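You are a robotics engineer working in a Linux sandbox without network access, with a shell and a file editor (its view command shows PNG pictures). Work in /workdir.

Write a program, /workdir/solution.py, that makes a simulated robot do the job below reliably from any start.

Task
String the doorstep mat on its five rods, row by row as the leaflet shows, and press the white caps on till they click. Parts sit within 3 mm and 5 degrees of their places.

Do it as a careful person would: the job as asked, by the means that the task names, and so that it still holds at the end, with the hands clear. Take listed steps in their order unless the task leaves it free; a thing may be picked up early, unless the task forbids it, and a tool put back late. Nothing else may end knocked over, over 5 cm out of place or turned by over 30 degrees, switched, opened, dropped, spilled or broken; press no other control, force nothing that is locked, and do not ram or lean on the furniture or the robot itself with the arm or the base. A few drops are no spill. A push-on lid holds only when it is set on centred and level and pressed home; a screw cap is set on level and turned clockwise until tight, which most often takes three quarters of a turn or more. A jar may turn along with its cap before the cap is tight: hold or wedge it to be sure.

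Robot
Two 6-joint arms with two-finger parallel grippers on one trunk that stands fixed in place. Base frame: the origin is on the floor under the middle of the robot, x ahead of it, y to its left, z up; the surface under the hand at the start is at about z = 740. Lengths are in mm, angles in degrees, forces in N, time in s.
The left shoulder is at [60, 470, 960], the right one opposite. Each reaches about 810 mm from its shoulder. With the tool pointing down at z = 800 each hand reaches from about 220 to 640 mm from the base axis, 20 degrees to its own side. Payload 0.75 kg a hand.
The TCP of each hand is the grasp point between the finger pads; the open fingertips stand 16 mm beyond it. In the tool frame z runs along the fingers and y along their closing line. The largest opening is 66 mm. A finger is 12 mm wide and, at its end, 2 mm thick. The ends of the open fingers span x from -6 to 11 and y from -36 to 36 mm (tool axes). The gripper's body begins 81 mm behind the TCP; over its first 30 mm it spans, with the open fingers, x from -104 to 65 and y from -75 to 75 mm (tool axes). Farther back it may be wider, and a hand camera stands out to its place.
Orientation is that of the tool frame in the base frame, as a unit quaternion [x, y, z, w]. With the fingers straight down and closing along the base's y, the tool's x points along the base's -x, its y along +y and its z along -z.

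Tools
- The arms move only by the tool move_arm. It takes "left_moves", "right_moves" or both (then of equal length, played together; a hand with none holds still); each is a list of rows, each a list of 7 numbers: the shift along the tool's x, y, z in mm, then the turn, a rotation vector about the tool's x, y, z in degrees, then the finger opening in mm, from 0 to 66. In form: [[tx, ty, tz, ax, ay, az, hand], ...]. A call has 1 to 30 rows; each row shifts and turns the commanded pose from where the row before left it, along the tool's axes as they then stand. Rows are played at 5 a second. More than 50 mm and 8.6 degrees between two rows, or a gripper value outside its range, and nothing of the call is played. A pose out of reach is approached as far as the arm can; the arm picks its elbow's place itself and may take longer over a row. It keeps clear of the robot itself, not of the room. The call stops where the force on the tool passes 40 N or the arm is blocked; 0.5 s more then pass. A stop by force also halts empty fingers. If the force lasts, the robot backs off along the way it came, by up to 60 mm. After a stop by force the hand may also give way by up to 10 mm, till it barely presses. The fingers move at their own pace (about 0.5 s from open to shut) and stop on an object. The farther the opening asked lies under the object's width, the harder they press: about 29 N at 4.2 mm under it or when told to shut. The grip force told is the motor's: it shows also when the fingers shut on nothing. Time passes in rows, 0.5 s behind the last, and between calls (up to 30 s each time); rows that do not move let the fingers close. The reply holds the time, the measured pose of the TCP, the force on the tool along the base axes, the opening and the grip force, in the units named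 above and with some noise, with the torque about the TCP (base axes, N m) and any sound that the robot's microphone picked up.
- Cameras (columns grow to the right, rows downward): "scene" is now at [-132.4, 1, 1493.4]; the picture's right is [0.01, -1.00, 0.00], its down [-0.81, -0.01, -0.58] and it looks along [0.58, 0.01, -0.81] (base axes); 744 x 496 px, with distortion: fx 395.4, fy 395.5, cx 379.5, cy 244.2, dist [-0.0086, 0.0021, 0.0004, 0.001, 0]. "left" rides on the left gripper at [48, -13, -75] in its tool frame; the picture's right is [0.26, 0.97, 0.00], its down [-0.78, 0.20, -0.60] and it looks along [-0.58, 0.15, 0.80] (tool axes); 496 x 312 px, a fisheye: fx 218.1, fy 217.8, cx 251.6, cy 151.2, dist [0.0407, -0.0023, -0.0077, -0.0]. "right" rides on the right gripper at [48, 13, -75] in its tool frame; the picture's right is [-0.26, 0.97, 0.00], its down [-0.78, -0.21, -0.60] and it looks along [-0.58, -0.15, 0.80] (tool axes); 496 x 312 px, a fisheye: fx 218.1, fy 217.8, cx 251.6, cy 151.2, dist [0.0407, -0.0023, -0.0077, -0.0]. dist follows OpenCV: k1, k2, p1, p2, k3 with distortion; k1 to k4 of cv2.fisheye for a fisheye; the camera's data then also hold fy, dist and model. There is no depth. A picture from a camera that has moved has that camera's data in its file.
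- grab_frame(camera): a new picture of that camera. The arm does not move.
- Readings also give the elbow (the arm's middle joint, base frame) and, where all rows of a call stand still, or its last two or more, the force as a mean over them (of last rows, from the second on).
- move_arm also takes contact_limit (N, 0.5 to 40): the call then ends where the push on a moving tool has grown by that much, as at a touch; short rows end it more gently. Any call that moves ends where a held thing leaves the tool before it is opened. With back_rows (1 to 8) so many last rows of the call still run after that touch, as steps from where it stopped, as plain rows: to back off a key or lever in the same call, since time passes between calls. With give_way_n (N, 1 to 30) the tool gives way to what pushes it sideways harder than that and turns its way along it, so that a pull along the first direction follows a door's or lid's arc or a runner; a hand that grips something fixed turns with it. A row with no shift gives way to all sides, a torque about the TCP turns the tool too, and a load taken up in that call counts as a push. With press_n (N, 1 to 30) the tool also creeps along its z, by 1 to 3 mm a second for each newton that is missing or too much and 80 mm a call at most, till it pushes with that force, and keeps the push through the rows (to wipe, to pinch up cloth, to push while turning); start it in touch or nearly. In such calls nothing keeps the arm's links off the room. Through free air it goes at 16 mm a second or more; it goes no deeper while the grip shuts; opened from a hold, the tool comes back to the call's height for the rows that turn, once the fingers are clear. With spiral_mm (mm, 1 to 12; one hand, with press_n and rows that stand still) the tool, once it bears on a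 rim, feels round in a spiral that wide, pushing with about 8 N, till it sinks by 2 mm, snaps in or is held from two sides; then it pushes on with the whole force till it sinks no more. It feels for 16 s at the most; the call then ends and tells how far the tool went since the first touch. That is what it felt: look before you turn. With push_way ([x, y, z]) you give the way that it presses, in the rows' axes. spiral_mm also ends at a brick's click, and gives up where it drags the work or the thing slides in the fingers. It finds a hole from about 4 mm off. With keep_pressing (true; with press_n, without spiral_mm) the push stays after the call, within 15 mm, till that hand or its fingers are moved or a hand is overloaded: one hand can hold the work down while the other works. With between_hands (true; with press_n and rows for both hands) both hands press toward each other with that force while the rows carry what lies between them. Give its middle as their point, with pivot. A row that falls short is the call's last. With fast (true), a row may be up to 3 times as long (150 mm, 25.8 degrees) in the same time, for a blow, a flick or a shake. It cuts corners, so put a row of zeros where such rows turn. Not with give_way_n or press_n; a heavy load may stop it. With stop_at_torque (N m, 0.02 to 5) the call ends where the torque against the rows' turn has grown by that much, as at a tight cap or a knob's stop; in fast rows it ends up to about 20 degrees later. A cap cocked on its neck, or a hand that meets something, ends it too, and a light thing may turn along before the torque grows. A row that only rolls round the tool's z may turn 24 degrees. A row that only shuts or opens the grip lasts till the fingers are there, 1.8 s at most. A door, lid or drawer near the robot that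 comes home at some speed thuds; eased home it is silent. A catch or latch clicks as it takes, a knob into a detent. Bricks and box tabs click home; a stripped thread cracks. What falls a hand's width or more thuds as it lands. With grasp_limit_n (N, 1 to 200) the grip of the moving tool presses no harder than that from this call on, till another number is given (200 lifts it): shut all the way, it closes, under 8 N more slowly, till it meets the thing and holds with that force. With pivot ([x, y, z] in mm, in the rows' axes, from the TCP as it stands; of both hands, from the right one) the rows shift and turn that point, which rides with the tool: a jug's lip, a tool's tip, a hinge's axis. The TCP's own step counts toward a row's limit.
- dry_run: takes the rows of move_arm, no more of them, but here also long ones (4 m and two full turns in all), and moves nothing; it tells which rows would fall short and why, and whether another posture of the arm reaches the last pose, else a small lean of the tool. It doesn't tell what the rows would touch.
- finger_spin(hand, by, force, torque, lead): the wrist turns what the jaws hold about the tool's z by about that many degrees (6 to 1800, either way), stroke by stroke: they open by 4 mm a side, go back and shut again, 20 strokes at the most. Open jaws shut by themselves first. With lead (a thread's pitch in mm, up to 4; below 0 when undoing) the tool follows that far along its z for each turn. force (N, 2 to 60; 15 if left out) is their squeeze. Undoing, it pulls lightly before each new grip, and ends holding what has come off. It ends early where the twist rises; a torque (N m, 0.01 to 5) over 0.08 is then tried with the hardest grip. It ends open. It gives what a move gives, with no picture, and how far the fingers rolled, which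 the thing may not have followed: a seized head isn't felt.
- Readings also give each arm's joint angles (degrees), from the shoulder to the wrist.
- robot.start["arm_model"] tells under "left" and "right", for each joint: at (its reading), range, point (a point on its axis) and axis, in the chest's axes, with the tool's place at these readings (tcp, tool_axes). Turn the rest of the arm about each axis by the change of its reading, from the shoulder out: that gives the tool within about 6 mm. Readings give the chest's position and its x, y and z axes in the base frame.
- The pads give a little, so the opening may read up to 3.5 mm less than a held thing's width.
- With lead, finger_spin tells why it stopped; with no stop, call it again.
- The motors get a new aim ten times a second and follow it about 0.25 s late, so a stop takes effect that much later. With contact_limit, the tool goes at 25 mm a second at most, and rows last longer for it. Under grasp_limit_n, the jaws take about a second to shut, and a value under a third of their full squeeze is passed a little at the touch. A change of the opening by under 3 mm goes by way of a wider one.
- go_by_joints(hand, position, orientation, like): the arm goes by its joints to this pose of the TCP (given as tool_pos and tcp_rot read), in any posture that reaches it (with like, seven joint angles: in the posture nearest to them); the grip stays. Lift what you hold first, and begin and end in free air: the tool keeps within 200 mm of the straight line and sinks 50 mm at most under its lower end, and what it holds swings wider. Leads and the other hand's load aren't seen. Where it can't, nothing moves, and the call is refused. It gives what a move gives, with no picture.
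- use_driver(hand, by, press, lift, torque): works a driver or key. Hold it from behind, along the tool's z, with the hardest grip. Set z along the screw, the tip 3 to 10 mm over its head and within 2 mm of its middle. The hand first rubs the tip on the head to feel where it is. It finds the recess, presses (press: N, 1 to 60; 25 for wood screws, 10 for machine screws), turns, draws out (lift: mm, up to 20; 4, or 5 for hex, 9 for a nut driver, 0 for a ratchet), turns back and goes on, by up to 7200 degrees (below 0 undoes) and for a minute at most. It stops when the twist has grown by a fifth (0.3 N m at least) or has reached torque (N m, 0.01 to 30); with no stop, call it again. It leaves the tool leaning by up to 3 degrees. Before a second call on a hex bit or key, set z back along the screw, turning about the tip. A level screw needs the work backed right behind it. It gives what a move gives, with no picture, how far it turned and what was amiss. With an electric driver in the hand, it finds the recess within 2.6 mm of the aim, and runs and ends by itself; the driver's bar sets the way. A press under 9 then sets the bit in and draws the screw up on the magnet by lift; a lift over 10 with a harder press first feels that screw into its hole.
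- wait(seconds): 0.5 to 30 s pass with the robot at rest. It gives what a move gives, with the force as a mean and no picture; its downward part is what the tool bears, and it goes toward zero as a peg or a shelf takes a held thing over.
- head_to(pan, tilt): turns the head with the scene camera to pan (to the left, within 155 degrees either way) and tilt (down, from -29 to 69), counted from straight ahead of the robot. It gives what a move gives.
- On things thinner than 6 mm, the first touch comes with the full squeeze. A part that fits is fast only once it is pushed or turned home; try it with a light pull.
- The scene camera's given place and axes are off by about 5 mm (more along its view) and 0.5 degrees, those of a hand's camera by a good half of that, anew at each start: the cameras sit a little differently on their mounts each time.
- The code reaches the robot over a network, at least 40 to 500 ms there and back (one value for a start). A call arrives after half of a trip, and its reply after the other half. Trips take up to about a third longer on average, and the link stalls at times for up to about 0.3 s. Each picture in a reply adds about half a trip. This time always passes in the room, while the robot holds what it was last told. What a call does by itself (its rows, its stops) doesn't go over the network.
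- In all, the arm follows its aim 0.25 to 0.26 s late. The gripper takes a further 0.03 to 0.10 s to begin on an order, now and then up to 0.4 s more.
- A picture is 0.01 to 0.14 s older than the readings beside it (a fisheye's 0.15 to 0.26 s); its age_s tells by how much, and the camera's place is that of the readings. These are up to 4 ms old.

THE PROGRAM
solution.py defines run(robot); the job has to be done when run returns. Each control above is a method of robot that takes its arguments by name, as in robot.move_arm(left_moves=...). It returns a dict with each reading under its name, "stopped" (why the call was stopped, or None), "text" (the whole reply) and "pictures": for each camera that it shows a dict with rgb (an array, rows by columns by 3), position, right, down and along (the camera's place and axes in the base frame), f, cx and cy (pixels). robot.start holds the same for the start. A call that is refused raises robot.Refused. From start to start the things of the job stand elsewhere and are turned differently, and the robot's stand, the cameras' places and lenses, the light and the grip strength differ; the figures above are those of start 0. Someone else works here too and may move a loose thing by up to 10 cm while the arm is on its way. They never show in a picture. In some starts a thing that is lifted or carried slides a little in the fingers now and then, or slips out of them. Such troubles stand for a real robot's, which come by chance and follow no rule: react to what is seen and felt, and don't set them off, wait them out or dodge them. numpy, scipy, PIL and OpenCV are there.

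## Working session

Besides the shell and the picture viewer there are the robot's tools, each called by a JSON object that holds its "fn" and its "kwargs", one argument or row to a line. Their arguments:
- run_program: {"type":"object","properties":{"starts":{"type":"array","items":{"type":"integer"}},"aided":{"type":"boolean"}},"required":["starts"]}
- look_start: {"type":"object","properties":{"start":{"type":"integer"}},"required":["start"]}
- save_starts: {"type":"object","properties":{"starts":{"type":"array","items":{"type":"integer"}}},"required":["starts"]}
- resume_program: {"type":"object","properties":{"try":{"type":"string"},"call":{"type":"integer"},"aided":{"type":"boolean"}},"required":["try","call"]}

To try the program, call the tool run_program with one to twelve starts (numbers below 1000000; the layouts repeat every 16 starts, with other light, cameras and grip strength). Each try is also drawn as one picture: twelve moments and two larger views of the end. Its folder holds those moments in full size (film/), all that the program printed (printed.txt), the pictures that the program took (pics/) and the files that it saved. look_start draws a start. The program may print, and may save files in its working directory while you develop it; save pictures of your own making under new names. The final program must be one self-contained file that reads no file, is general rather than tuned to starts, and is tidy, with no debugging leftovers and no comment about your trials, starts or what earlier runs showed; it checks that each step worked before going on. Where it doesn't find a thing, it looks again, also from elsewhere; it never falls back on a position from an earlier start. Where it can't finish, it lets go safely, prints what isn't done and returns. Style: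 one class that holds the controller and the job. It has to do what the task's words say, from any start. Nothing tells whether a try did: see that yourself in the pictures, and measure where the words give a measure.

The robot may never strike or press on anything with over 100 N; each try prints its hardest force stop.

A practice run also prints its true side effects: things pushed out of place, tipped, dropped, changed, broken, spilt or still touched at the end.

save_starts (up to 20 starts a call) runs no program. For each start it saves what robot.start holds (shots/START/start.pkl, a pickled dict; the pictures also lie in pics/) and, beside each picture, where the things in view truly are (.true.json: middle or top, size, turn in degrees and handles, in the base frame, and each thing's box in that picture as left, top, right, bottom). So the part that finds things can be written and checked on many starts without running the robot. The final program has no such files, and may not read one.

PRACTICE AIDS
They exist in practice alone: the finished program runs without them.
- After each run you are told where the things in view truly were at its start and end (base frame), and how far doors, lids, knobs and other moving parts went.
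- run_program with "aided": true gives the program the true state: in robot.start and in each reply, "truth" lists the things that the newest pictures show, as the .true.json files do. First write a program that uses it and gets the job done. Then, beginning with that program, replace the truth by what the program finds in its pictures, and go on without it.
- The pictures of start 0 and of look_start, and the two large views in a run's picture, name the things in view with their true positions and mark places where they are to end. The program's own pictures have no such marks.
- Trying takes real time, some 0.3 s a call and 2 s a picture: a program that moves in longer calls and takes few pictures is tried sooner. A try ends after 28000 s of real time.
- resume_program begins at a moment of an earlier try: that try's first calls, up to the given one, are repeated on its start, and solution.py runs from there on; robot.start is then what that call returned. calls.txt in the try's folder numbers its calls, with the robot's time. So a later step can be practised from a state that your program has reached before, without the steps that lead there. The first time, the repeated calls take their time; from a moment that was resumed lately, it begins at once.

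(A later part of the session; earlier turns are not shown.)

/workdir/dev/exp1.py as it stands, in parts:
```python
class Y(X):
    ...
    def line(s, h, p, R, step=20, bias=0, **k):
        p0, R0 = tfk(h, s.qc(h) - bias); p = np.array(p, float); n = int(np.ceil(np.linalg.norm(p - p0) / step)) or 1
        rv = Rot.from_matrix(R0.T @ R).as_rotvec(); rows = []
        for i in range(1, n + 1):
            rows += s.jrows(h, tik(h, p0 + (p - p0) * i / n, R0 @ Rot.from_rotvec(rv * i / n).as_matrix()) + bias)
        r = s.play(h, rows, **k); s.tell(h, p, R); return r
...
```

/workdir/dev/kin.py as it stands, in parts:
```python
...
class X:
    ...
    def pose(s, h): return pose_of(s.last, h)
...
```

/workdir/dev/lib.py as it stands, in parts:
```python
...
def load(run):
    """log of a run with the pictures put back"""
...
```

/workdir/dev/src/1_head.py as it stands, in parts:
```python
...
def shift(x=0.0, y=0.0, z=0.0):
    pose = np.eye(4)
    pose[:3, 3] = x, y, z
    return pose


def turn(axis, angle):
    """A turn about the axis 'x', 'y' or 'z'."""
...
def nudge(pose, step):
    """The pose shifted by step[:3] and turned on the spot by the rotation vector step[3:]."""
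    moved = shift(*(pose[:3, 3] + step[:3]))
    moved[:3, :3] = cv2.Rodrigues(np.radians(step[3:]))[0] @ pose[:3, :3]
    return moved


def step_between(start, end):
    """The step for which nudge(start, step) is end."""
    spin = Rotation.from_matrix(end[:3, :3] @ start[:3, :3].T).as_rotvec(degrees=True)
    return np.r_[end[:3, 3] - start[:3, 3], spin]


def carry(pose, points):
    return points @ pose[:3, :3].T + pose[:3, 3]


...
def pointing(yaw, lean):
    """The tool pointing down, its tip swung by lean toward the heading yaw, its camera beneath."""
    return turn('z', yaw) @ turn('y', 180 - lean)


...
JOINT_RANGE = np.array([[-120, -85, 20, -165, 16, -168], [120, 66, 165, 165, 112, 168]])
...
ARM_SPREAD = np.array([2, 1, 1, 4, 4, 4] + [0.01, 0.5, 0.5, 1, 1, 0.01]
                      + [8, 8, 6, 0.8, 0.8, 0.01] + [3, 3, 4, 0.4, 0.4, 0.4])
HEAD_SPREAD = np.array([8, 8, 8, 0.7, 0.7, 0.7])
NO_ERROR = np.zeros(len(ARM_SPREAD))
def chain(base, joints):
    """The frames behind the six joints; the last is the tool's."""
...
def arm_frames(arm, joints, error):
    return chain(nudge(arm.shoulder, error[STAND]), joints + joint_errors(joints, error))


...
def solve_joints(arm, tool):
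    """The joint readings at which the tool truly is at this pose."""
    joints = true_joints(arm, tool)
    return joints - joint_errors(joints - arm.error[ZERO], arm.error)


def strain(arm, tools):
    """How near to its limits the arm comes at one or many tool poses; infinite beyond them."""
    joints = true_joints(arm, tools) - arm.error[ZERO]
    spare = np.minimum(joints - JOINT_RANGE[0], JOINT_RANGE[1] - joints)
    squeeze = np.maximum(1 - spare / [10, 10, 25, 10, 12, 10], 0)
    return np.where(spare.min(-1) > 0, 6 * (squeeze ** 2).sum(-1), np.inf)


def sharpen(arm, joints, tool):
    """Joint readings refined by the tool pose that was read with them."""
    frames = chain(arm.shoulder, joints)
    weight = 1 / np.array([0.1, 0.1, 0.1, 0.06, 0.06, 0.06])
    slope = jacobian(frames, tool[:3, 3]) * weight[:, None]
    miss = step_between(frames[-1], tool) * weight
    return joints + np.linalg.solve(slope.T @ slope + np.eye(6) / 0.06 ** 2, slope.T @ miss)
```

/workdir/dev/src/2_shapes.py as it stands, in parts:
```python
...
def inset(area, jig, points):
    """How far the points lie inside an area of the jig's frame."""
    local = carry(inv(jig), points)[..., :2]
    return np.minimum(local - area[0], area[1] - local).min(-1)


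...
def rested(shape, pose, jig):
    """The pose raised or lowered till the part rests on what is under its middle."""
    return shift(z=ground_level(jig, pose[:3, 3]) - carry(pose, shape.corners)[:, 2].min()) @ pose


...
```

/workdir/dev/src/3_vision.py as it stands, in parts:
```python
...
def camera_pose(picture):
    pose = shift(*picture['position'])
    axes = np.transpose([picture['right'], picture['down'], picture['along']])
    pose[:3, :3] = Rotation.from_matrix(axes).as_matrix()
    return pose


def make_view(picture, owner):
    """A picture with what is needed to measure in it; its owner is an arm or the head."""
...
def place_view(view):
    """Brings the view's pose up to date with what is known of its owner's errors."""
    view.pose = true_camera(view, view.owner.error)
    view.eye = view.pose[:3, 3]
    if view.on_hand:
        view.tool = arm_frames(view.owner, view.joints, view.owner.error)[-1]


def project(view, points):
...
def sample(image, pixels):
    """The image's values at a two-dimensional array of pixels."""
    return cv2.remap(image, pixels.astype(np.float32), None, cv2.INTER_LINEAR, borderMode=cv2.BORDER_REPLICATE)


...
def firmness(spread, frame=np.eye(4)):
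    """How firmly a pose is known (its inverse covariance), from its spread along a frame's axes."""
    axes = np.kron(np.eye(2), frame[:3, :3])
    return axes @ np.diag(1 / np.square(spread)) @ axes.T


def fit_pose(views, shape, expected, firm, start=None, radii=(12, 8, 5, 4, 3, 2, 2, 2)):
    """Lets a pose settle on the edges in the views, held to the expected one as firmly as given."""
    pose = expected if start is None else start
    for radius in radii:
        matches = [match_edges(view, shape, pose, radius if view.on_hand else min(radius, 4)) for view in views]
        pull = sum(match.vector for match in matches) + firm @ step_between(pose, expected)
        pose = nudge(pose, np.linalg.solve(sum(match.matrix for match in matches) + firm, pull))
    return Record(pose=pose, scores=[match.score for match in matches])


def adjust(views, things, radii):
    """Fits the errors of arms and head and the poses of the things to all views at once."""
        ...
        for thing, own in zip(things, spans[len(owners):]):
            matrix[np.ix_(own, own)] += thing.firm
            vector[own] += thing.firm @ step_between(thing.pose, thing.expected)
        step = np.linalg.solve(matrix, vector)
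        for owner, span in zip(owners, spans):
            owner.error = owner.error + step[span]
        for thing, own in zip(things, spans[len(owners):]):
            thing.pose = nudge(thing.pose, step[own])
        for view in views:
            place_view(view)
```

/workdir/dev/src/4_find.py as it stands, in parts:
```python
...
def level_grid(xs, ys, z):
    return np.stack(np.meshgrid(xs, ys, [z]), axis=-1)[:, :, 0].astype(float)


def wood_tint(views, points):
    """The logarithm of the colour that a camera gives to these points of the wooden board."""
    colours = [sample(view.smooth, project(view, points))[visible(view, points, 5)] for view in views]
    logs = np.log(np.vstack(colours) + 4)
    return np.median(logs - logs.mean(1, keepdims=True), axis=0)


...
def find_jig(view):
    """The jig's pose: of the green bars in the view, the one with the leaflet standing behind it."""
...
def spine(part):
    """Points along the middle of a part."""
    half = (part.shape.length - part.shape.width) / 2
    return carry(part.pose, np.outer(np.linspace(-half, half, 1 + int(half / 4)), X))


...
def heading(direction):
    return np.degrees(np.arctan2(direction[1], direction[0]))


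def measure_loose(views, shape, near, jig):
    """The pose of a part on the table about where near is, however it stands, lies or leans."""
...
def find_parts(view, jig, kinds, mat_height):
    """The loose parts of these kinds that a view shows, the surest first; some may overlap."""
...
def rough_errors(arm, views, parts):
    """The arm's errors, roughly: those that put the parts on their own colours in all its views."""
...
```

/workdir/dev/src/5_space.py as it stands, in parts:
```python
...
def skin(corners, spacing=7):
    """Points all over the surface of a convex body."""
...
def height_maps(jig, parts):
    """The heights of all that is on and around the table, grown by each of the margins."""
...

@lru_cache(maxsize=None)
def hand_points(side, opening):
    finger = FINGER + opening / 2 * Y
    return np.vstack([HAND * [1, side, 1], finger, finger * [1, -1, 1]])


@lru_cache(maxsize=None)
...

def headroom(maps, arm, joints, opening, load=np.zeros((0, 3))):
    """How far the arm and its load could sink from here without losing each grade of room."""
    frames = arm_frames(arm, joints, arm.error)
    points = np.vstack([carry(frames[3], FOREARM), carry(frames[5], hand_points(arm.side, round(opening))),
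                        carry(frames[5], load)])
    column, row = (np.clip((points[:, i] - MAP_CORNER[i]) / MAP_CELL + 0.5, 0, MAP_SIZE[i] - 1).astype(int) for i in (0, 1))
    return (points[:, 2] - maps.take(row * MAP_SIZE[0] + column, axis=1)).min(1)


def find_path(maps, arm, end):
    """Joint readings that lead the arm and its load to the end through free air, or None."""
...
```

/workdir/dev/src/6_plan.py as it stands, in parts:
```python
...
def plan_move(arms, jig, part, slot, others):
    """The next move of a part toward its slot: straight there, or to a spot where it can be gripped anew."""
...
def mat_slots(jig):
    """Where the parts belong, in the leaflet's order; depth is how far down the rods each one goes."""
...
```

```bash
cd /workdir/dev; cat > src/7_job.py <<'E'
# ---------------------------------------------------------------- the job

# How far a joint's command leads its reading while it turns forward and while it turns backward.
LEAD_FORWARD = np.array([0.07, 0.5, 0.2, 0.1, 0.1, 0.1])
LEAD_BACKWARD = np.array([-0.07, -1.8, -0.2, -0.1, -0.1, -0.1])

# Poses of the left hand as x, y, z, yaw and lean; the right hand's are their mirror images.
PARK = (250, 520, 1050, 0, 0)
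TOUR = [(350, 300, 980, -20, -20), (410, 240, 920, -50, -20), (370, 360, 880, -30, -10), (380, 220, 880, -30, -10),
        (280, 130, 930, 20, 0), (380, 150, 900, 70, 10), (400, 300, 900, 40, -15), (430, 130, 930, -10, 0),
        (390, 110, 880, -140, -20), (360, 260, 890, -90, 10), (420, 400, 920, -90, 30), (400, 530, 890, -130, 0),
        (430, 450, 920, -160, 15), (380, 300, 1000, -60, 15), (420, 150, 970, -30, 20), (480, 110, 990, -55, 30),
        (556, 180, 990, -90, 35), (520, 40, 990, -75, 40)]


class Setback(Exception):
    """A step did not work."""


class MatJob:
    """Controls the robot and strings the mat."""

    def __init__(self, robot):
        self.robot = robot
        self.head = Record(name='scene', error=np.zeros(6), spread=HEAD_SPREAD)
        self.arms = [Record(name=name, side=side, shoulder=shift(60, 470 * side, 960), error=NO_ERROR, spread=ARM_SPREAD,
                            signs=np.array([-side, 1, 1, -side, 1, -side]), lead=np.zeros(6), opening=66,
                            part=None, hold=None, load=np.zeros((0, 3)))
                     for name, side in (('left', 1), ('right', -1))]
        self.note(robot.start)
        for arm in self.arms:
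            arm.mount = inv(arm.read_tool) @ camera_pose(robot.start['pictures'][arm.name])
        self.jig, self.scene = None, None
        self.loose, self.filled, self.open = [], [], []

    # ------------------------------------------------------------ moving

    def note(self, reply):
        """Takes over the readings of a reply."""
        self.reply = reply
        for arm in self.arms:
            arm.read_tool = shift(*reply[f'{arm.name}_tool_pos'])
            arm.read_tool[:3, :3] = Rotation.from_quat(reply[f'{arm.name}_tcp_rot']).as_matrix()
            arm.joints = sharpen(arm, np.delete(reply[f'{arm.name}_joint angles'], 2) * arm.signs, arm.read_tool)
            arm.width, arm.push = reply[f'{arm.name}_grip_width'], reply[f'{arm.name}_wrist_force'][2]

    def tool(self, arm):
        return arm_frames(arm, arm.joints, arm.error)[-1]

    def follow(self, arm, path, pace=45, rest=0, **options):
        """Moves the arm through these joint readings, at so many mm a row, and rests for some rows."""
        aims, at = [arm.joints + arm.lead], arm.joints
        for joints in path:
            moving = abs(joints - at) > (LEAD_FORWARD - LEAD_BACKWARD) / 8
            lead = np.where(moving, np.where(joints > at, LEAD_FORWARD, LEAD_BACKWARD), arm.lead)
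            if lead[1] != arm.lead[1] or (pace > 30 and len(aims) > 1):
                aims.append(at + lead)
            for count in range(1, 200):
                leg = np.linspace(at, joints, count + 1) + lead
                steps = tool_steps(arm, leg)
                if norm(steps[:, :3], axis=1).max() < pace and norm(steps[:, 3:], axis=1).max() < 7.5:
                    break
            aims += list(leg[1:])
            at, arm.lead = joints, lead
        rows = [[*map(float, step), float(arm.opening)] for step in tool_steps(arm, aims + aims[-1:] * rest)]
        for first in range(0, len(rows), 30):
            self.note(self.robot.move_arm(**{f'{arm.name}_moves': rows[first:first + 30]}, **options))
            if self.reply['stopped'] or 'approached as far as' in self.reply['text']:
                arm.lead = np.zeros(6)
                say('STOP', self.reply['text'][:400])  #D
                raise Setback(f"the {arm.name} arm stopped: {self.reply['stopped'] or 'out of reach'}")

    def glide(self, arm, tool, pace=8, **options):
        """Moves the tool along a straight line."""
        start = self.tool(arm)
        step = step_between(start, tool)
        count = 1 + int(norm(step[:3]) / max(15, pace))
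        self.follow(arm, [np.clip(solve_joints(arm, nudge(start, step * (i + 1) / count)), *JOINT_RANGE)
                          for i in range(count)], pace, **options)
        say('    glide', step[:3], 'miss', step_between(tool, self.tool(arm)), 'F', np.array(self.reply[arm.name + '_wrist_force']), 'w', arm.width, 'q3', arm.joints[2])  #D

    def settle(self, arm, tool, tolerance):
        """Moves the tool to a pose and corrects it till it is within the tolerance sideways."""
        for _ in range(5):
            self.glide(arm, tool, 5)
            miss = step_between(tool, self.tool(arm))
            if norm(miss[:2]) < tolerance and abs(miss[2]) < 2.5 * tolerance:
                break

    def set_fingers(self, arm, opening):
        arm.opening = min(opening, 66)
        self.follow(arm, [], rest=3)

    def maps(self):
        return height_maps(self.jig, self.loose + self.filled)

    def clear_above(self, arm, tool):
        """The nearest pose above this one in which the hand is free, as far as the arm reaches."""
        rise = np.clip(3 - headroom(self.maps(), arm, solve_joints(arm, tool), arm.opening, arm.load)[-1], 0, 250)
        tools = np.array([shift(z=up) @ tool for up in np.linspace(0, rise, 12)])
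        return tools[np.isfinite(strain(arm, tools[1:])).cumprod().sum()]

    def travel(self, arm, tool):
        """Lifts the hand clear and takes it through free air to this pose."""
        if norm(step_between(self.tool(arm), tool)) < 8:
            return
        above = self.clear_above(arm, self.tool(arm))
        if above[2, 3] > self.tool(arm)[2, 3] + 5:
            self.glide(arm, above, 14)
        path = find_path(self.maps(), arm, solve_joints(arm, tool))
        if path is None:
            raise Setback(f'the {arm.name} arm has no free way')
        self.follow(arm, path, rest=2)
        say('    travel', tool[:3, 3], 'miss', step_between(tool, self.tool(arm)), 'w', arm.width)  #D

    def station(self, arm, x, y, z, yaw, lean):
        return shift(x, y * arm.side, z) @ pointing(yaw * arm.side, lean)

    # ------------------------------------------------------------ looking

    def look(self, owner):
        return make_view(self.robot.grab_frame(camera=owner.name)['pictures'][owner.name], owner)

    def locate_jig(self):
        for pan, tilt in [(0, 50), (0, 42), (15, 50), (-15, 50), (0, 58)]:
            self.robot.head_to(pan=pan, tilt=tilt)
            self.scene = self.look(self.head)
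            self.head.tint = wood_tint([self.scene], level_grid(range(320, 640, 10), range(-300, 300, 10), BOARD_TOP))
            self.jig = find_jig(self.scene)
            if self.jig is not None:
                return
        raise Setback('the rods are not to be seen')

    def calibrate(self):
        """Shows the table to all cameras and works out where arms, rods and parts truly are."""
        for arm in self.arms:
            self.follow(arm, [solve_joints(arm, self.station(arm, *PARK))])
        self.locate_jig()
        self.open = mat_slots(self.jig)
        self.take_stock(self.scene, 0.3)
        views = [self.scene]
        for arm in self.arms:
            own = []
            for stop in TOUR:
                self.follow(arm, [solve_joints(arm, self.station(arm, *stop))], rest=2)
                own.append(self.look(arm))
            self.follow(arm, [solve_joints(arm, self.station(arm, *PARK))])
            arm.tint = wood_tint(own, carry(self.jig, level_grid(range(-400, 401, 20), range(60, 240, 20), -30)))
            arm.error = rough_errors(arm, own[:8], self.loose)
            views += own
        marks = [part for part in self.loose if inset(BOARD, self.jig, spine(part)).min() > 15 and part.pose[2, 2] > 0.9]
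        for part in marks:
            part.expected = rested(part.shape, shift(*part.pose[:3, 3]) @ turn('z', heading(part.pose[:3, 0])), self.jig)
            part.firm = firmness([30, 30, 0.05, 0.05, 0.05, 30])
        jig = Record(shape=JIG, pose=self.jig, expected=self.jig, firm=firmness([30, 30, 0.3, 0.02, 0.02, 30]))
        adjust(views, marks + [jig], [12, 10, 8, 8, 6, 6, 4, 4, 3, 2, 2, 2])
        self.jig = jig.pose
        self.open = mat_slots(self.jig)
        for view in views:
            self.take_stock(view, 0.3)
        say('jig', self.jig[:3, 3], 'parts', len(self.loose))  #D

    def missing(self, kind):
        return sum(slot.kind == kind for slot in self.open) > sum(part.kind == kind for part in self.loose)

    def take_stock(self, view, least):
        """Adds the parts that are missing and that the view shows with at least this score."""
        kinds = [kind for kind in SHAPES if self.missing(kind)]
        height = max([slot.pose[2, 3] + slot.shape.height / 2 - JIG_TOP for slot in self.filled], default=0)
        for part in find_parts(view, self.jig, kinds, height) if kinds else []:
            if part.score > least and self.missing(part.kind) and all(gap(part, other) > -8 for other in self.loose + self.filled):
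                part.patch = None
                self.loose.append(part)
                say('  found', part.kind, part.pose[:3, 3], part.score, view.owner.name)  #D

    def survey(self):
        """Clears the head's view, forgets the parts whose spots have changed and finds them anew."""
        for arm in self.arms:
            if norm(step_between(self.tool(arm), self.station(arm, *PARK))) > 30:
                self.travel(arm, self.station(arm, *PARK))
        self.scene = self.look(self.head)
        for part in list(self.loose):
            patch = sample(self.scene.smooth, project(self.scene, spine(part))[None])
            if part.patch is not None and abs(patch - part.patch).max(2).mean() > 25:
                self.forget(part)
                say('  changed', part.kind, part.pose[:3, 3])  #D
            part.patch = patch
        self.take_stock(self.scene, 0.25)

    def forget(self, part):
        self.loose = [other for other in self.loose if other is not part]

    def look_at(self, arm, point, distances, like):
        """A picture of a point from the free pose that is most like the given one, or None."""
        tools = np.array([shift(*point) @ pointing(yaw, lean) @ shift(z=-distance)
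                          for yaw, lean, distance in product(range(0, 360, 15), (-15, 5, 20, 35), distances)])
        costs = strain(arm, tools) + 2 * norm(tools[:, :3, :3] - like[:3, :3], axis=(1, 2)) + norm(tools[:, :3, 3] - point, axis=1) / 30
        maps = self.maps()
        for tool in tools[np.argsort(costs)][:np.isfinite(costs).sum()]:
            if headroom(maps, arm, solve_joints(arm, tool), arm.opening)[-1] > 0:
                self.travel(arm, tool)
                return self.look(arm)
        return None

    def search(self, kind):
        """Looks over the table with the hands' cameras till a part of this kind turns up."""
        for x, y in [(0, 130), (120, -60), (-120, -60), (-250, 150), (-290, -120), (-450, 40), (-430, 220),
                     (250, 150), (290, -120), (450, 40), (430, 220)]:
            point = carry(self.jig, np.array([x, y, -15]))
            arm = self.arms[int(point[1] < 0)]
            view = self.look_at(arm, point, (150, 200), pointing(heading(point - arm.shoulder[:3, 3]), -15))
            if view:
                self.take_stock(view, 0.2)
            if any(part.kind == kind for part in self.loose):
                return
        raise Setback(f'no {kind} is to be seen')

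    def inspect(self, arm, part, like):
        """Measures a part from close by, from a second side too unless it plainly stands upright."""
        views = []
        for swing in (0, 90, -90):
            view = self.look_at(arm, part.pose[:3, 3], (70, 110, 160, 210), turn('z', swing) @ like)
            if view is None:
                break
            views.append(view)
            fit = measure_loose(views, part.shape, part.pose, self.jig)
            say('  inspect', part.kind, fit.pose[:3, 3], step_between(part.pose, fit.pose), np.array(fit.scores))  #D
            if np.mean(fit.scores) > 0.5 and (len(views) > 1 or fit.pose[2, 2] > 0.995):
                part.pose, part.views = fit.pose, views
                return
        self.forget(part)
        raise Setback(f'the {part.kind} is not where it was')

    def measure_held(self, arm):
        """Measures how the part sits in the fingers, and gives the picture."""
        view, shape = self.look(arm), arm.part.shape
        expected = view.tool @ arm.hold
        fit = fit_pose([view], shape, expected, firmness([2, 0.7, 2, 0.7, 3, 0.7], view.tool))
        if fit.scores[0] < 0.5:
            starts = [view.tool @ shift(z=slide) @ turn('y', pitch) @ arm.hold for slide in (0, 6) for pitch in range(-36, 37, 9)]
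            fits = [fit_pose([view], shape, start, firmness([6, 0.7, 6, 0.7, 8, 0.7], view.tool)) for start in starts]
            fit = max(fits + [fit], key=lambda fit: fit.scores[0])
        say('  held', step_between(arm.hold, inv(view.tool) @ fit.pose), fit.scores[0], 'at', fit.pose[:3, 3])  #D
        KEEP.append((len(self.robot.log) - 1, arm.part.kind, fit.pose))  #D
        self.set_hold(arm, inv(view.tool) @ fit.pose)
        return view

    # ------------------------------------------------------------ handling parts

    def set_hold(self, arm, hold):
        arm.hold, arm.load = hold, carry(hold, part_skin(arm.part.kind))

    def check_grip(self, arm):
        if arm.width < 14:
            kind, arm.part, arm.load = arm.part.kind, None, np.zeros((0, 3))
            raise Setback(f'the {kind} is not in the fingers')

    def pick(self, part, move):
        arm, take = move.arm, move.take
        arm.opening = min(take.opening, 66)
        self.travel(arm, self.clear_above(arm, take.tool))
        self.descend(arm, take.tool, 30)
        self.follow(arm, [], rest=1)
        fit = fit_pose([self.look(arm)], part.shape, part.pose, firmness([1, 1, 0.5, 0.5, 0.5, 2]))
        change = step_between(part.pose, fit.pose)
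        say('  near', change, fit.scores[0])  #D
        KEEP.append((len(self.robot.log) - 1, part.kind, fit.pose))  #D
        if fit.scores[0] < 0.3 or norm(change) > 6:
            raise Setback(f'the {part.kind} has moved')
        tool = fit.pose @ inv(part.pose) @ take.tool
        self.settle(arm, shift(z=12) @ tool, 1.5)
        self.settle(arm, shift(z=1.5) @ tool, 1)
        self.set_fingers(arm, 0)
        self.forget(part)
        arm.part = part
        self.check_grip(arm)
        self.set_hold(arm, shift(*carry(inv(self.tool(arm)), tool[:3, 3]) * [1, 0, 1]) @ inv(move.way.tool))
        say('  gripped', arm.width, move.way.width)  #D

    def descend(self, arm, tool, height):
        """Comes down in stages to this height above a pose, correcting the course at each."""
        for _ in range(12):
            above = self.tool(arm)[2, 3] - tool[2, 3]
            if above < height + 4:
                break
            aside = norm(self.tool(arm)[:2, 3] - tool[:2, 3])
            self.glide(arm, shift(z=max(height, above - (8 if aside > 3 else 35))) @ tool)

    def release(self, arm):
        """Opens the fingers a little; one that lies under the part is drawn out."""
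        self.set_fingers(arm, arm.width + RELEASE)
        arm.part, arm.load = None, np.zeros((0, 3))
        if abs(self.tool(arm)[2, 1]) > 0.5:
            self.glide(arm, self.tool(arm) @ shift(z=-45))

    def aim_for(self, arm, pose):
        """The tool's pose that brings the held part to this pose."""
        return pose @ inv(arm.hold)

    def set_down(self, arm, move):
        part = arm.part
        self.travel(arm, self.clear_above(arm, self.aim_for(arm, move.give.pose)))
        self.check_grip(arm)
        self.measure_held(arm)
        tool = self.aim_for(arm, move.give.pose)
        self.descend(arm, tool, 10)
        self.glide(arm, tool, 4)
        self.release(arm)
        part.pose, part.patch = move.target.poses[0], None
        self.loose.append(part)

    def string(self, arm, move, slot):
        """Sets the held part on its rods and takes it down as far as the hand can follow."""
        entry = move.give.pose
        self.travel(arm, self.clear_above(arm, self.aim_for(arm, entry)))
        for attempt in range(4):
            self.check_grip(arm)
            self.descend(arm, self.aim_for(arm, entry), 14)
            self.follow(arm, [], rest=1)
            view = self.measure_held(arm)
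            seen = fit_pose([view], JIG, self.jig, firmness([0.7, 0.7, 0.3, 0.02, 0.02, 0.2]), radii=(4, 3, 2, 2))
            say('  jig', step_between(self.jig, seen.pose), seen.scores[0])  #D
            KEEP.append((len(self.robot.log) - 1, 'jig', seen.pose))  #D
            tool = self.aim_for(arm, seen.pose @ inv(self.jig) @ entry)
            tool = shift(*OFFSET(self, attempt)) @ tool  #D
            self.settle(arm, shift(z=7) @ tool, 1.2)
            self.settle(arm, shift(z=3) @ tool, 0.9)
            if self.feed(arm, tool, slot):
                break
            self.glide(arm, shift(z=HOVER) @ tool)
        else:
            raise Setback(f'the {slot.kind} does not go on')
        if slot.kind != 'cap':
            self.descend(arm, shift(z=-move.give.depth) @ tool, 3)
        self.release(arm)

    def feed(self, arm, tool, slot):
        """Lowers the part over the rods' tips; tells whether it went on, a cap whether it clicked."""
        for _ in range(12):
            depth = tool[2, 3] - self.tool(arm)[2, 3]
            self.glide(arm, shift(z=-depth - 4) @ tool if depth < 4 else shift(z=-4) @ self.tool(arm), 3)
            depth = tool[2, 3] - self.tool(arm)[2, 3]
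            say('   depth', depth, 'snap' in self.reply['text'])  #D
            if slot.kind == 'cap':
                if 'snap' in self.reply['text']:
                    return True
                if arm.push > (30 if depth > 7 else 10):
                    break
            elif arm.push > 10:
                break
            elif depth > 17:
                before = arm.hold
                self.follow(arm, [], rest=1)
                self.measure_held(arm)
                holes = np.outer(slot.shape.holes, X)
                return norm(carry(before, holes) - carry(arm.hold, holes), axis=1).max() < 8
        self.measure_held(arm)  #D
        return False

    def bring(self, slot):
        """Takes a part one move toward its slot; tells whether it has been put there."""
        if not any(part.kind == slot.kind for part in self.loose):
            self.search(slot.kind)
        behind = Record(shape=SHAPES['edge strip'], pose=self.jig @ shift(y=-30))
        for part in sorted((part for part in self.loose if part.kind == slot.kind), key=lambda part: gap(part, behind)):
            others = [other for other in self.loose + self.filled if other is not part]
            move = plan_move(self.arms, self.jig, part, slot, others)
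            if move.cost < np.inf:
                break
        else:
            raise Setback(f'no {slot.kind} can be reached')
        inspector = move.arm
        inspector.opening = 66
        self.inspect(inspector, part, move.take.tool)
        move = plan_move(self.arms, self.jig, part, slot, others)
        if move.cost == np.inf:
            raise Setback(f'the {slot.kind} cannot be reached')
        say('PLAN', slot.row, slot.kind, part.pose[:3, 3], move.arm.name, move.cost, move.target.purpose, move.way.tool[:3, 3], 'lean', float(np.degrees(np.arccos(-move.give.tool[2, 2]))), 'depth', float(move.give.depth), 't', self.reply['t'])  #D
        if move.arm is not inspector:
            self.travel(inspector, self.station(inspector, *PARK))
        self.pick(part, move)
        if move.target.purpose == 'rest':
            self.set_down(move.arm, move)
            return False
        self.string(move.arm, move, slot)
        return True

    def fill(self, slot):
        for _ in range(5):
            try:
                self.survey()
                if self.bring(slot):
                    self.filled.append(self.open.pop(0))
                    return
            except Setback as setback:
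                say('SETBACK', setback)  #D
                if any(arm.part for arm in self.arms):
                    raise
        raise Setback('too many tries')

    def run(self):
        self.calibrate()
        while self.open:
            self.fill(self.open[0])
        self.survey()


def run(robot):
    MatJob(robot).run()
E
python - <<'E'
s=open('src/1_head.py').read()
s=s.replace('''def sharpen(''','''def tool_steps(arm, aims):
    """The tool's steps, each along its own axes, from each of these joint angles to the next."""
    tools = [chain(arm.shoulder, joints)[-1] for joints in aims]
    return np.array([step_between(np.eye(4), inv(start) @ end) for start, end in zip(tools, tools[1:])])


def sharpen(''')
open('src/1_head.py','w').write(s)
s=open('src/5_space.py').read()
s=s.replace('''def headroom(''','''@lru_cache(maxsize=None)
def part_skin(kind):
    return skin(SHAPES[kind].corners)


def headroom(''')
open('src/5_space.py','w').write(s)
s=open('src/3_vision.py').read()
s=s.replace('''    for radius in radii:
        matrix, vector = np.zeros((ends[-1], ends[-1])), np.zeros(ends[-1])''','''    for view in views:
        place_view(view)
    for radius in radii:
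        matrix, vector = np.zeros((ends[-1], ends[-1])), np.zeros(ends[-1])''')
open('src/3_vision.py','w').write(s)
E
cat > rec.py <<'E'

import pickle, time, traceback
NOTES=[]; KEEP=[]; CALLS=[]
def OFFSET(job,attempt): return (0,0,0)
def say(*a): NOTES.append('%d '%(len(CALLS)-1)+' '.join('['+' '.join('%.1f'%x if abs(v).max()>1 else '%.2f'%x for x in v)+']' if isinstance(v,np.ndarray) else '%.2f'%v if isinstance(v,(float,np.floating)) else str(v) for v in a))
class Rec:
    def __init__(s,r): s.r=r; s.start=r.start; s.Refused=r.Refused; s.log=CALLS; CALLS.append(('start',{},s.thin(r.start)))
    def thin(s,r):
        r=dict(r); r['pictures']={c:{k:v for k,v in p.items() if k!='rgb'} for c,p in r.get('pictures',{}).items()}; return r
    def __getattr__(s,n):
        def f(**k):
            r=getattr(s.r,n)(**k); s.log.append((n,k,s.thin(r))); return r
        return f
    def save(s): pickle.dump(s.log,open('log.pkl','wb')); open('log.txt','w').write('\n'.join(NOTES)+'\n')
def MAIN(job): job.run()
def run(robot):
    robot=Rec(robot); job=MatJob(robot)
    try: MAIN(job)
    except Exception: say(traceback.format_exc()); print(traceback.format_exc()[-300:])
    finally:
        robot.save()
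        pickle.dump(dict(owners={o.name:dict(error=o.error,tint=getattr(o,'tint',None)) for o in job.arms+[job.head]},jig=job.jig,keep=KEEP),open('state.pkl','wb'))
        print('filled',len(job.filled),'setbacks',sum('SETBACK' in n for n in NOTES),'cpu %.0f'%time.process_time())
E
cat > build.py <<'E'
import glob,sys,re
src=''.join(open(f).read() for f in sorted(glob.glob('/workdir/dev/src/*.py')))
if sys.argv[1:]==['final']: src=''.join(l for l in src.splitlines(True) if not l.rstrip().endswith('#D'))
else: src+=open('/workdir/dev/rec.py').read()+''.join(open('/workdir/dev/'+f).read() for f in sys.argv[1:])
compile(src,'s','exec'); open('/workdir/solution.py','w').write(src); print(len(src.splitlines()),'lines')
E
python build.py
```

```text
1303 lines
```

{"fn": "run_program", "kwargs": {
  "starts": [0,2],
  "aided": true
}}

```text
start 0: the program ran to its end; ended at 1164 s after 647 calls; force stops 1, the hardest at 40 N; side effects: lm edge is still touched; picture: runs/010_start0/film.png
truly, at the start (base frame, mm): black mat link middle [392.0, 174.0, 764.0], turned -12.0 degrees; black mat link middle [345.0, 262.0, 764.0], turned -40.0 degrees; round spacer middle [358.0, 472.0, 755.0], turned -46.0 degrees; red mat link middle [313.0, -248.0, 764.0], turned -118.0 degrees; red mat link middle [665.0, -311.0, 764.0], turned -67.0 degrees; round spacer middle [556.0, 247.0, 764.0], turned -109.0 degrees; black mat link middle [569.0, 305.0, 764.0], turned 13.0 degrees; black mat link middle [687.0, 262.0, 764.0], turned -53.0 degrees; round spacer middle [562.0, 466.0, 755.0], turned 136.0 degrees; red mat link middle [357.0, -45.0, 764.0], turned 119.0 degrees; red mat link middle [543.0, -387.0, 764.0], turned 42.0 degrees; round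 spacer middle [598.0, 413.0, 764.0], turned -80.0 degrees; long edge strip middle [481.0, 13.0, 760.0], turned 88.0 degrees; rod cap middle [336.0, -469.0, 758.0], turned -17.0 degrees; rod cap middle [441.0, -391.0, 758.0], turned 74.0 degrees; rod cap middle [443.0, -508.0, 749.0], turned 115.0 degrees
truly, at the end (base frame, mm): black mat link middle [556.0, 102.0, 794.0], turned -90.0 degrees; black mat link middle [556.0, -58.0, 854.0], turned 90.0 degrees; round spacer middle [556.0, 142.0, 884.0], turned -33.0 degrees; red mat link middle [556.0, -139.0, 884.0], turned 90.0 degrees; red mat link middle [556.0, 23.0, 824.0], turned 90.0 degrees; round spacer middle [556.0, -178.0, 794.0], turned -23.0 degrees; black mat link middle [556.0, -58.0, 794.0], turned 90.0 degrees; black mat link middle [556.0, 102.0, 854.0], turned -90.0 degrees; round spacer middle [555.0, -179.0, 854.0], turned 122.0 degrees; red mat link middle [556.0, 22.0, 884.0], turned 90.0 degrees; red mat link middle [556.0, -138.0, 824.0], turned 90.0 degrees; round spacer middle [556.0, 142.0, 824.0], turned -83.0 degrees; long edge strip middle [554.0, -6.0, 965.0], turned 90.0 degrees; rod cap middle [336.0, -469.0, 758.0], turned -17.0 degrees; rod cap middle [441.0, -391.0, 758.0], turned 74.0 degrees; rod cap middle [443.0, -508.0, 749.0], turned 115.0 degrees
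low
    raise Setback(f"the {arm.name} arm stopped: {self.reply['stopped'] or 'out of reach'}")
<run_path>.Setback: the right arm stopped: stopped in row 2 (right hand): the force on the tool passed its limit at 40 N (the readings are from after the stop); the commanded pose is now the measured one

filled 12 setbacks 2 cpu 47

start 2: the program ran to its end; ended at 1199 s after 790 calls; force stops 0; side effects: none; picture: runs/010_start2/film.png
truly, at the start (base frame, mm): black mat link middle [427.0, 289.0, 764.0], turned -95.0 degrees; black mat link middle [678.0, 363.0, 764.0], turned 77.0 degrees; round spacer middle [480.0, 484.0, 755.0], turned -62.0 degrees; red mat link middle [398.0, -292.0, 764.0], turned -117.0 degrees; red mat link middle [648.0, -282.0, 764.0], turned 180.0 degrees; round spacer middle [562.0, 329.0, 764.0], turned -127.0 degrees; black mat link middle [494.0, 431.0, 764.0], turned -7.0 degrees; black mat link middle [563.0, 233.0, 764.0], turned -105.0 degrees; round spacer middle [326.0, 158.0, 764.0], turned -92.0 degrees; red mat link middle [300.0, -436.0, 764.0], turned -77.0 degrees; red mat link middle [305.0, -161.0, 764.0], turned 90.0 degrees; round spacer middle [364.0, 357.0, 764.0], turned 87.0 degrees; long edge strip middle [396.0, -17.0, 760.0], turned -90.0 degrees; rod cap middle [311.0, -293.0, 758.0], turned -148.0 degrees; rod cap middle [392.0, -436.0, 758.0], turned -80.0 degrees; rod cap middle [475.0, -453.0, 758.0], turned -89.0 degrees
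truly, at the end (base frame, mm): black mat link middle [556.0, 103.0, 854.0], turned -90.0 degrees; black mat link middle [557.0, -57.0, 794.0], turned 90.0 degrees; round spacer middle [556.0, 142.0, 884.0], turned -63.0 degrees; red mat link middle [556.0, -138.0, 824.0], turned -90.0 degrees; red mat link middle [556.0, 22.0, 824.0], turned -90.0 degrees; round spacer middle [556.0, -177.0, 794.0], turned -54.0 degrees; black mat link middle [555.0, -58.0, 854.0], turned 90.0 degrees; black mat link middle [557.0, 103.0, 794.0], turned -90.0 degrees; round spacer middle [557.0, 142.0, 824.0], turned -74.0 degrees; red mat link middle [555.0, -137.0, 884.0], turned -90.0 degrees; red mat link middle [557.0, 23.0, 884.0], turned 90.0 degrees; round spacer middle [556.0, -177.0, 854.0], turned -120.0 degrees; long edge strip middle [556.0, -17.0, 910.0], turned -90.0 degrees; rod cap middle [311.0, -293.0, 758.0], turned -148.0 degrees; rod cap middle [392.0, -436.0, 758.0], turned -80.0 degrees; rod cap middle [556.0, 63.0, 931.0], turned -153.0 degrees
"solution.py", line 1295, in MAIN
    def MAIN(job): job.run()
                   ~~~~~~~^^
  File "solution.py", line 1275, in run
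    self.fill(self.open[0])
    ~~~~~~~~~^^^^^^^^^^^^^^
  File "solution.py", line 1270, in fill
    raise Setback('too many tries')
<run_path>.Setback: too many tries

filled 15 setbacks 7 cpu 57
```

```bash
cd /workdir/runs; grep -h "PLAN\|SETBACK\|STOP\|changed\|parts" 010_start0/log.txt | cut -c1-150; echo; grep -h "SETBACK\|STOP\|changed\|parts\|inspect cap\|found cap" 010_start2/log.txt | cut -c1-150; python -c "
import pickle
for s in (0,2):
    L=pickle.load(open('010_start%d/log.pkl'%s,'rb'))
    print([(i,l[2]['text'].split('heard')[1][:20]) for i,l in enumerate(L) if 'heard' in l[2].get('text','')])"
```

```text
78 jig [554.4 -14.3 778.8] parts 18
87 SETBACK the black link is not where it was
91 PLAN 1 black link [390.6 176.2 763.9] left 5.45 rods [-40.0 0.0 11.8] lean 45.00 depth 144.38 t 173.40
126 PLAN 1 black link [566.2 308.3 764.0] left 17.46 rest [0.0 0.0 11.3] lean 15.00 depth 0.00 t 241.40
147 PLAN 1 black link [407.0 64.7 763.6] right 11.85 rods [0.0 0.0 11.8] lean 45.00 depth 43.63 t 282.50
182 PLAN 1 spacer [553.2 250.7 764.3] left 8.71 rest [2.5 0.0 9.0] lean 0.01 depth 0.00 t 338.90
202 PLAN 1 spacer [404.9 63.8 764.5] right 3.15 rods [-3.4 0.0 10.0] lean 50.00 depth 155.00 t 381.70
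239 PLAN 2 spacer [594.8 416.5 764.5] left 1.69 rods [-3.8 0.0 11.6] lean 30.00 depth 125.00 t 452.10
272 PLAN 2 red link [664.4 -308.0 764.2] right 21.68 rest [0.0 0.0 17.3] lean 15.00 depth 0.00 t 510.40
296 PLAN 2 red link [404.0 25.3 763.9] left 11.11 rods [0.0 0.0 11.8] lean 45.00 depth 47.13 t 560.30
328 PLAN 2 red link [543.5 -384.3 764.2] right 3.65 rods [-20.0 0.0 18.2] lean 35.00 depth 110.39 t 612.60
366 PLAN 3 black link [699.1 318.0 764.3] left 3.20 rods [-20.0 0.0 12.1] lean 40.00 depth 95.00 t 674.00
400 PLAN 3 black link [342.5 264.2 764.4] left 11.63 rest [0.0 0.0 9.0] lean 0.01 depth 0.00 t 729.30
418 PLAN 3 black link [405.9 64.3 763.6] right 6.84 rods [0.0 0.0 11.8] lean 45.00 depth 43.63 t 767.00
452 PLAN 3 spacer [558.6 469.7 756.3] left 5.81 rest [4.0 0.0 8.4] lean 10.00 depth 0.00 t 821.40
476 PLAN 3 spacer [404.7 25.6 764.5] right 0.66 rods [4.0 0.0 8.4] lean 10.00 depth 95.00 t 866.60
511 PLAN 4 spacer [354.3 474.9 755.5] left 0.69 rods [5.4 0.0 7.6] lean 20.00 depth 65.00 t 939.00
541 PLAN 4 red link [355.8 -44.1 763.8] left 14.01 rods [-20.0 0.0 11.8] lean 45.00 depth 28.04 t 992.20
576 PLAN 4 red link [312.2 -246.0 764.9] right 1.87 rods [20.0 0.0 10.0] lean 20.00 depth 65.00 t 1046.20
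607 PLAN 5 edge strip [478.9 15.4 760.3] right 16.49 rods [-60.0 0.0 19.1] lean 40.00 depth 35.00 t 1103.50
647 STOP t: 1164.0
647 SETBACK the right arm stopped: stopped in row 2 (right hand): the force on the tool passed its limit at 40 N (the readings are from after the stop

4   found cap [313.4 -289.7 758.0] 0.52 scene
4   found cap [395.3 -432.0 758.0] 0.52 scene
4   found cap [544.2 -440.1 757.9] 0.52 scene
4   found cap [478.8 -448.5 757.9] 0.51 scene
4   found cap [649.8 -376.2 757.9] 0.47 scene
78 jig [561.2 -14.1 779.0] parts 18
686 SETBACK the right arm has no free way
691   inspect cap [655.2 -379.4 758.2] [0.6 1.1 0.2 -0.0 0.0 3.8] [0.73]
714   inspect cap [409.0 -17.0 757.9] [-2.1 -2.1 -0.1 0.0 0.0 2.5] [0.61]
753 SETBACK the left arm has no free way
758   inspect cap [547.7 -442.6 757.9] [-0.2 0.8 -0.1 0.1 -0.0 -2.4] [0.67]
790 SETBACK the right arm has no free way
790 SETBACK the right arm has no free way
790 SETBACK the right arm has no free way
790 SETBACK the right arm has no free way
790 SETBACK the right arm has no free way
[(177, ': thud')]
[(194, ': thud'), (356, ': thud'), (751, ': snap'), (788, ': snap')]
```

```bash
cd /workdir/runs; awk '/PLAN/{n++} n==1' 010_start0/log.txt | cut -c1-130 | head -50; echo ...; tail -42 010_start0/log.txt | grep -v '^ ' | cut -c1-130 | head -20;  awk '/PLAN 5/{n++} n==1' 010_start0/log.txt | grep -v glide | head -12| cut -c1-130
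```

```text
91 PLAN 1 black link [390.6 176.2 763.9] left 5.45 rods [-40.0 0.0 11.8] lean 45.00 depth 144.38 t 173.40
92     glide [0.0 0.0 7.9] miss [-0.89 -0.15 0.12 0.02 -0.14 -0.13] F [0.2 -2.2 -4.6] w 47.10 q3 122.83
93     travel [351.3 184.2 823.8] miss [1.8 -1.8 2.1 -0.5 -0.4 0.1] w 47.10
94     glide [-1.8 1.8 -20.4] miss [-1.1 0.6 -2.0 0.1 0.4 -0.2] F [1.0 -0.4 3.4] w 47.10 q3 132.42
96   near [-0.03 -0.20 -0.10 0.16 0.05 0.67] 0.75
97     glide [1.2 -1.6 -15.3] miss [-0.6 2.0 -1.1 0.5 0.3 0.2] F [-2.6 4.5 4.0] w 47.10 q3 131.54
98     glide [0.6 -2.0 1.1] miss [0.16 -0.66 -0.08 -0.05 -0.12 -0.29] F [-1.0 2.1 2.7] w 47.10 q3 131.50
99     glide [-0.2 0.7 -10.4] miss [-0.33 0.37 0.64 -0.25 0.05 0.01] F [-1.3 4.0 4.0] w 47.10 q3 131.40
100   gripped 23.20 23.20
101     glide [0.0 0.0 25.2] miss [2.4 -0.5 1.0 -0.0 -0.6 0.5] F [3.3 -4.3 -6.0] w 23.20 q3 131.50
103     travel [553.9 145.9 988.0] miss [-2.7 -0.3 -9.5 0.1 0.8 -0.7] w 23.20
105   held [-0.39 -0.05 -0.10 0.20 0.39 0.23] 0.66 at [551.9 105.6 964.2]
105   jig [-1.5 -0.0 0.0 0.0 -0.0 -0.1] 0.37
106     glide [1.1 0.5 -9.2] miss [0.7 -0.5 -1.4 0.1 0.3 0.0] F [13.0 -5.0 -0.9] w 23.20 q3 63.43
107     glide [-0.7 0.5 -2.6] miss [0.06 0.13 0.58 0.23 0.32 0.15] F [14.7 -5.1 -0.9] w 23.20 q3 64.02
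108     glide [-0.1 -0.1 -4.0] miss [-0.18 -0.39 0.33 -0.21 -0.20 0.16] F [13.5 -4.6 -1.6] w 23.20 q3 65.22
108    depth 0.09 False
109     glide [0.2 0.4 -4.0] miss [-0.1 0.5 2.9 -0.1 -0.3 0.1] F [-5.9 2.2 -0.7] w 23.20 q3 65.42
109    depth 1.20 False
110     glide [0.1 -0.5 -4.0] miss [-0.1 -0.6 1.1 -0.1 -0.1 0.0] F [-9.6 3.2 -0.7] w 23.20 q3 65.27
110    depth 4.06 False
111     glide [0.0 0.0 -4.0] miss [0.03 -0.19 0.92 0.08 0.00 -0.18] F [1.6 0.2 3.3] w 23.20 q3 65.34
111    depth 7.14 False
112     glide [0.0 0.0 -4.0] miss [0.32 -0.11 -0.92 0.05 -0.01 -0.05] F [1.5 0.4 2.1] w 23.20 q3 65.62
112    depth 12.07 False
113     glide [0.0 0.0 -4.0] miss [-0.34 -0.02 0.62 -0.06 -0.02 -0.12] F [1.6 -1.8 2.6] w 23.20 q3 66.02
113    depth 15.44 False
114     glide [0.0 0.0 -4.0] miss [0.38 -0.04 0.02 -0.04 0.01 0.08] F [2.2 -0.3 2.7] w 23.20 q3 66.34
114    depth 19.43 False
116   held [-0.19 -0.29 -0.22 0.29 -0.30 0.16] 0.68 at [553.1 105.4 928.6]
117     glide [-0.2 0.9 -35.0] miss [-0.31 -0.75 0.87 -0.15 0.03 -0.17] F [2.5 -1.2 2.7] w 23.20 q3 69.24
118     glide [0.3 0.8 -35.0] miss [0.22 -0.12 -0.01 0.09 -0.09 0.24] F [0.8 -0.4 2.3] w 23.20 q3 71.23
119     glide [-0.2 0.1 -35.0] miss [-0.19 -0.05 -0.86 0.02 -0.06 0.03] F [1.3 -0.2 1.5] w 23.20 q3 72.05
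120     glide [0.2 0.0 -16.5] miss [-0.47 0.22 0.85 -0.06 0.06 -0.07] F [-7.3 0.9 2.3] w 23.20 q3 72.10
122     glide [0.0 0.0 157.6] miss [0.7 1.7 -4.7 0.4 0.6 0.3] F [0.6 -0.8 -4.5] w 35.30 q3 62.84
123     travel [250.0 520.0 1050.0] miss [-1.4 1.1 1.7 -1.0 -2.0 -0.5] w 35.30
125     travel [572.8 310.0 833.7] miss [-2.5 1.5 -13.2 -0.0 1.8 0.5] w 66.10
126   inspect black link [566.2 308.3 764.0] [-0.78 -0.04 0.00 0.37 0.12 -0.36] [0.71]
...
left_tcp_rot: [0.016, 0.999, -0.019, 0.04]
left_wrist_force: [-0.7, 0.1, 0.1]
left_moment: [0.02, 0.0, -0.06]
left_grip_width: 35.3
left_grasp_force: 0.0
left_joint angles: [-17.3, -34.0, 0.0, 122.6, 3.5, 87.8, -19.2]
left_elbow: [-53.1, 435.0, 1242.0]
right_tool_pos: [557.2, -78.4, 973.0]
right_tcp_rot: [0.59, -0.57, -0.402, -0.407]
right_wrist_forc
647 SETBACK the right arm stopped: stopped in row 2 (right hand): the force on the tool passed its limit at 40 N (the readings are
647 Traceback (most recent call last):
<run_path>.Setback: the right arm stopped: stopped in row 2 (right hand): the force on the tool passed its limit at 40 N (the read

607 PLAN 5 edge strip [478.9 15.4 760.3] right 16.49 rods [-60.0 0.0 19.1] lean 40.00 depth 35.00 t 1103.50
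609     travel [477.1 -44.5 893.2] miss [-0.8 0.9 1.8 0.3 0.3 0.2] w 47.10
614   near [-0.24 -0.63 0.40 -0.07 0.22 -0.02] 0.75
618   gripped 24.70 23.20
620     travel [554.6 -75.1 989.8] miss [1.1 -1.4 2.3 -0.1 -0.1 -0.1] w 23.60
623   held [26.0 1.1 8.0 -0.4 28.5 0.0] 0.82 at [553.5 -29.6 934.6]
623   jig [0.01 -0.00 -0.00 -0.00 -0.00 -0.00] 0.09
634    depth -9.54 False
635   held [0.13 0.03 0.05 0.09 -0.67 -0.03] 0.80 at [550.3 -10.8 955.3]
638   held [0.01 -0.55 0.02 0.09 0.01 -0.03] 0.78 at [551.3 -14.1 953.5]
638   jig [-0.00 -0.00 -0.00 0.00 -0.00 0.00] 0.08
647 STOP t: 1164.0
```

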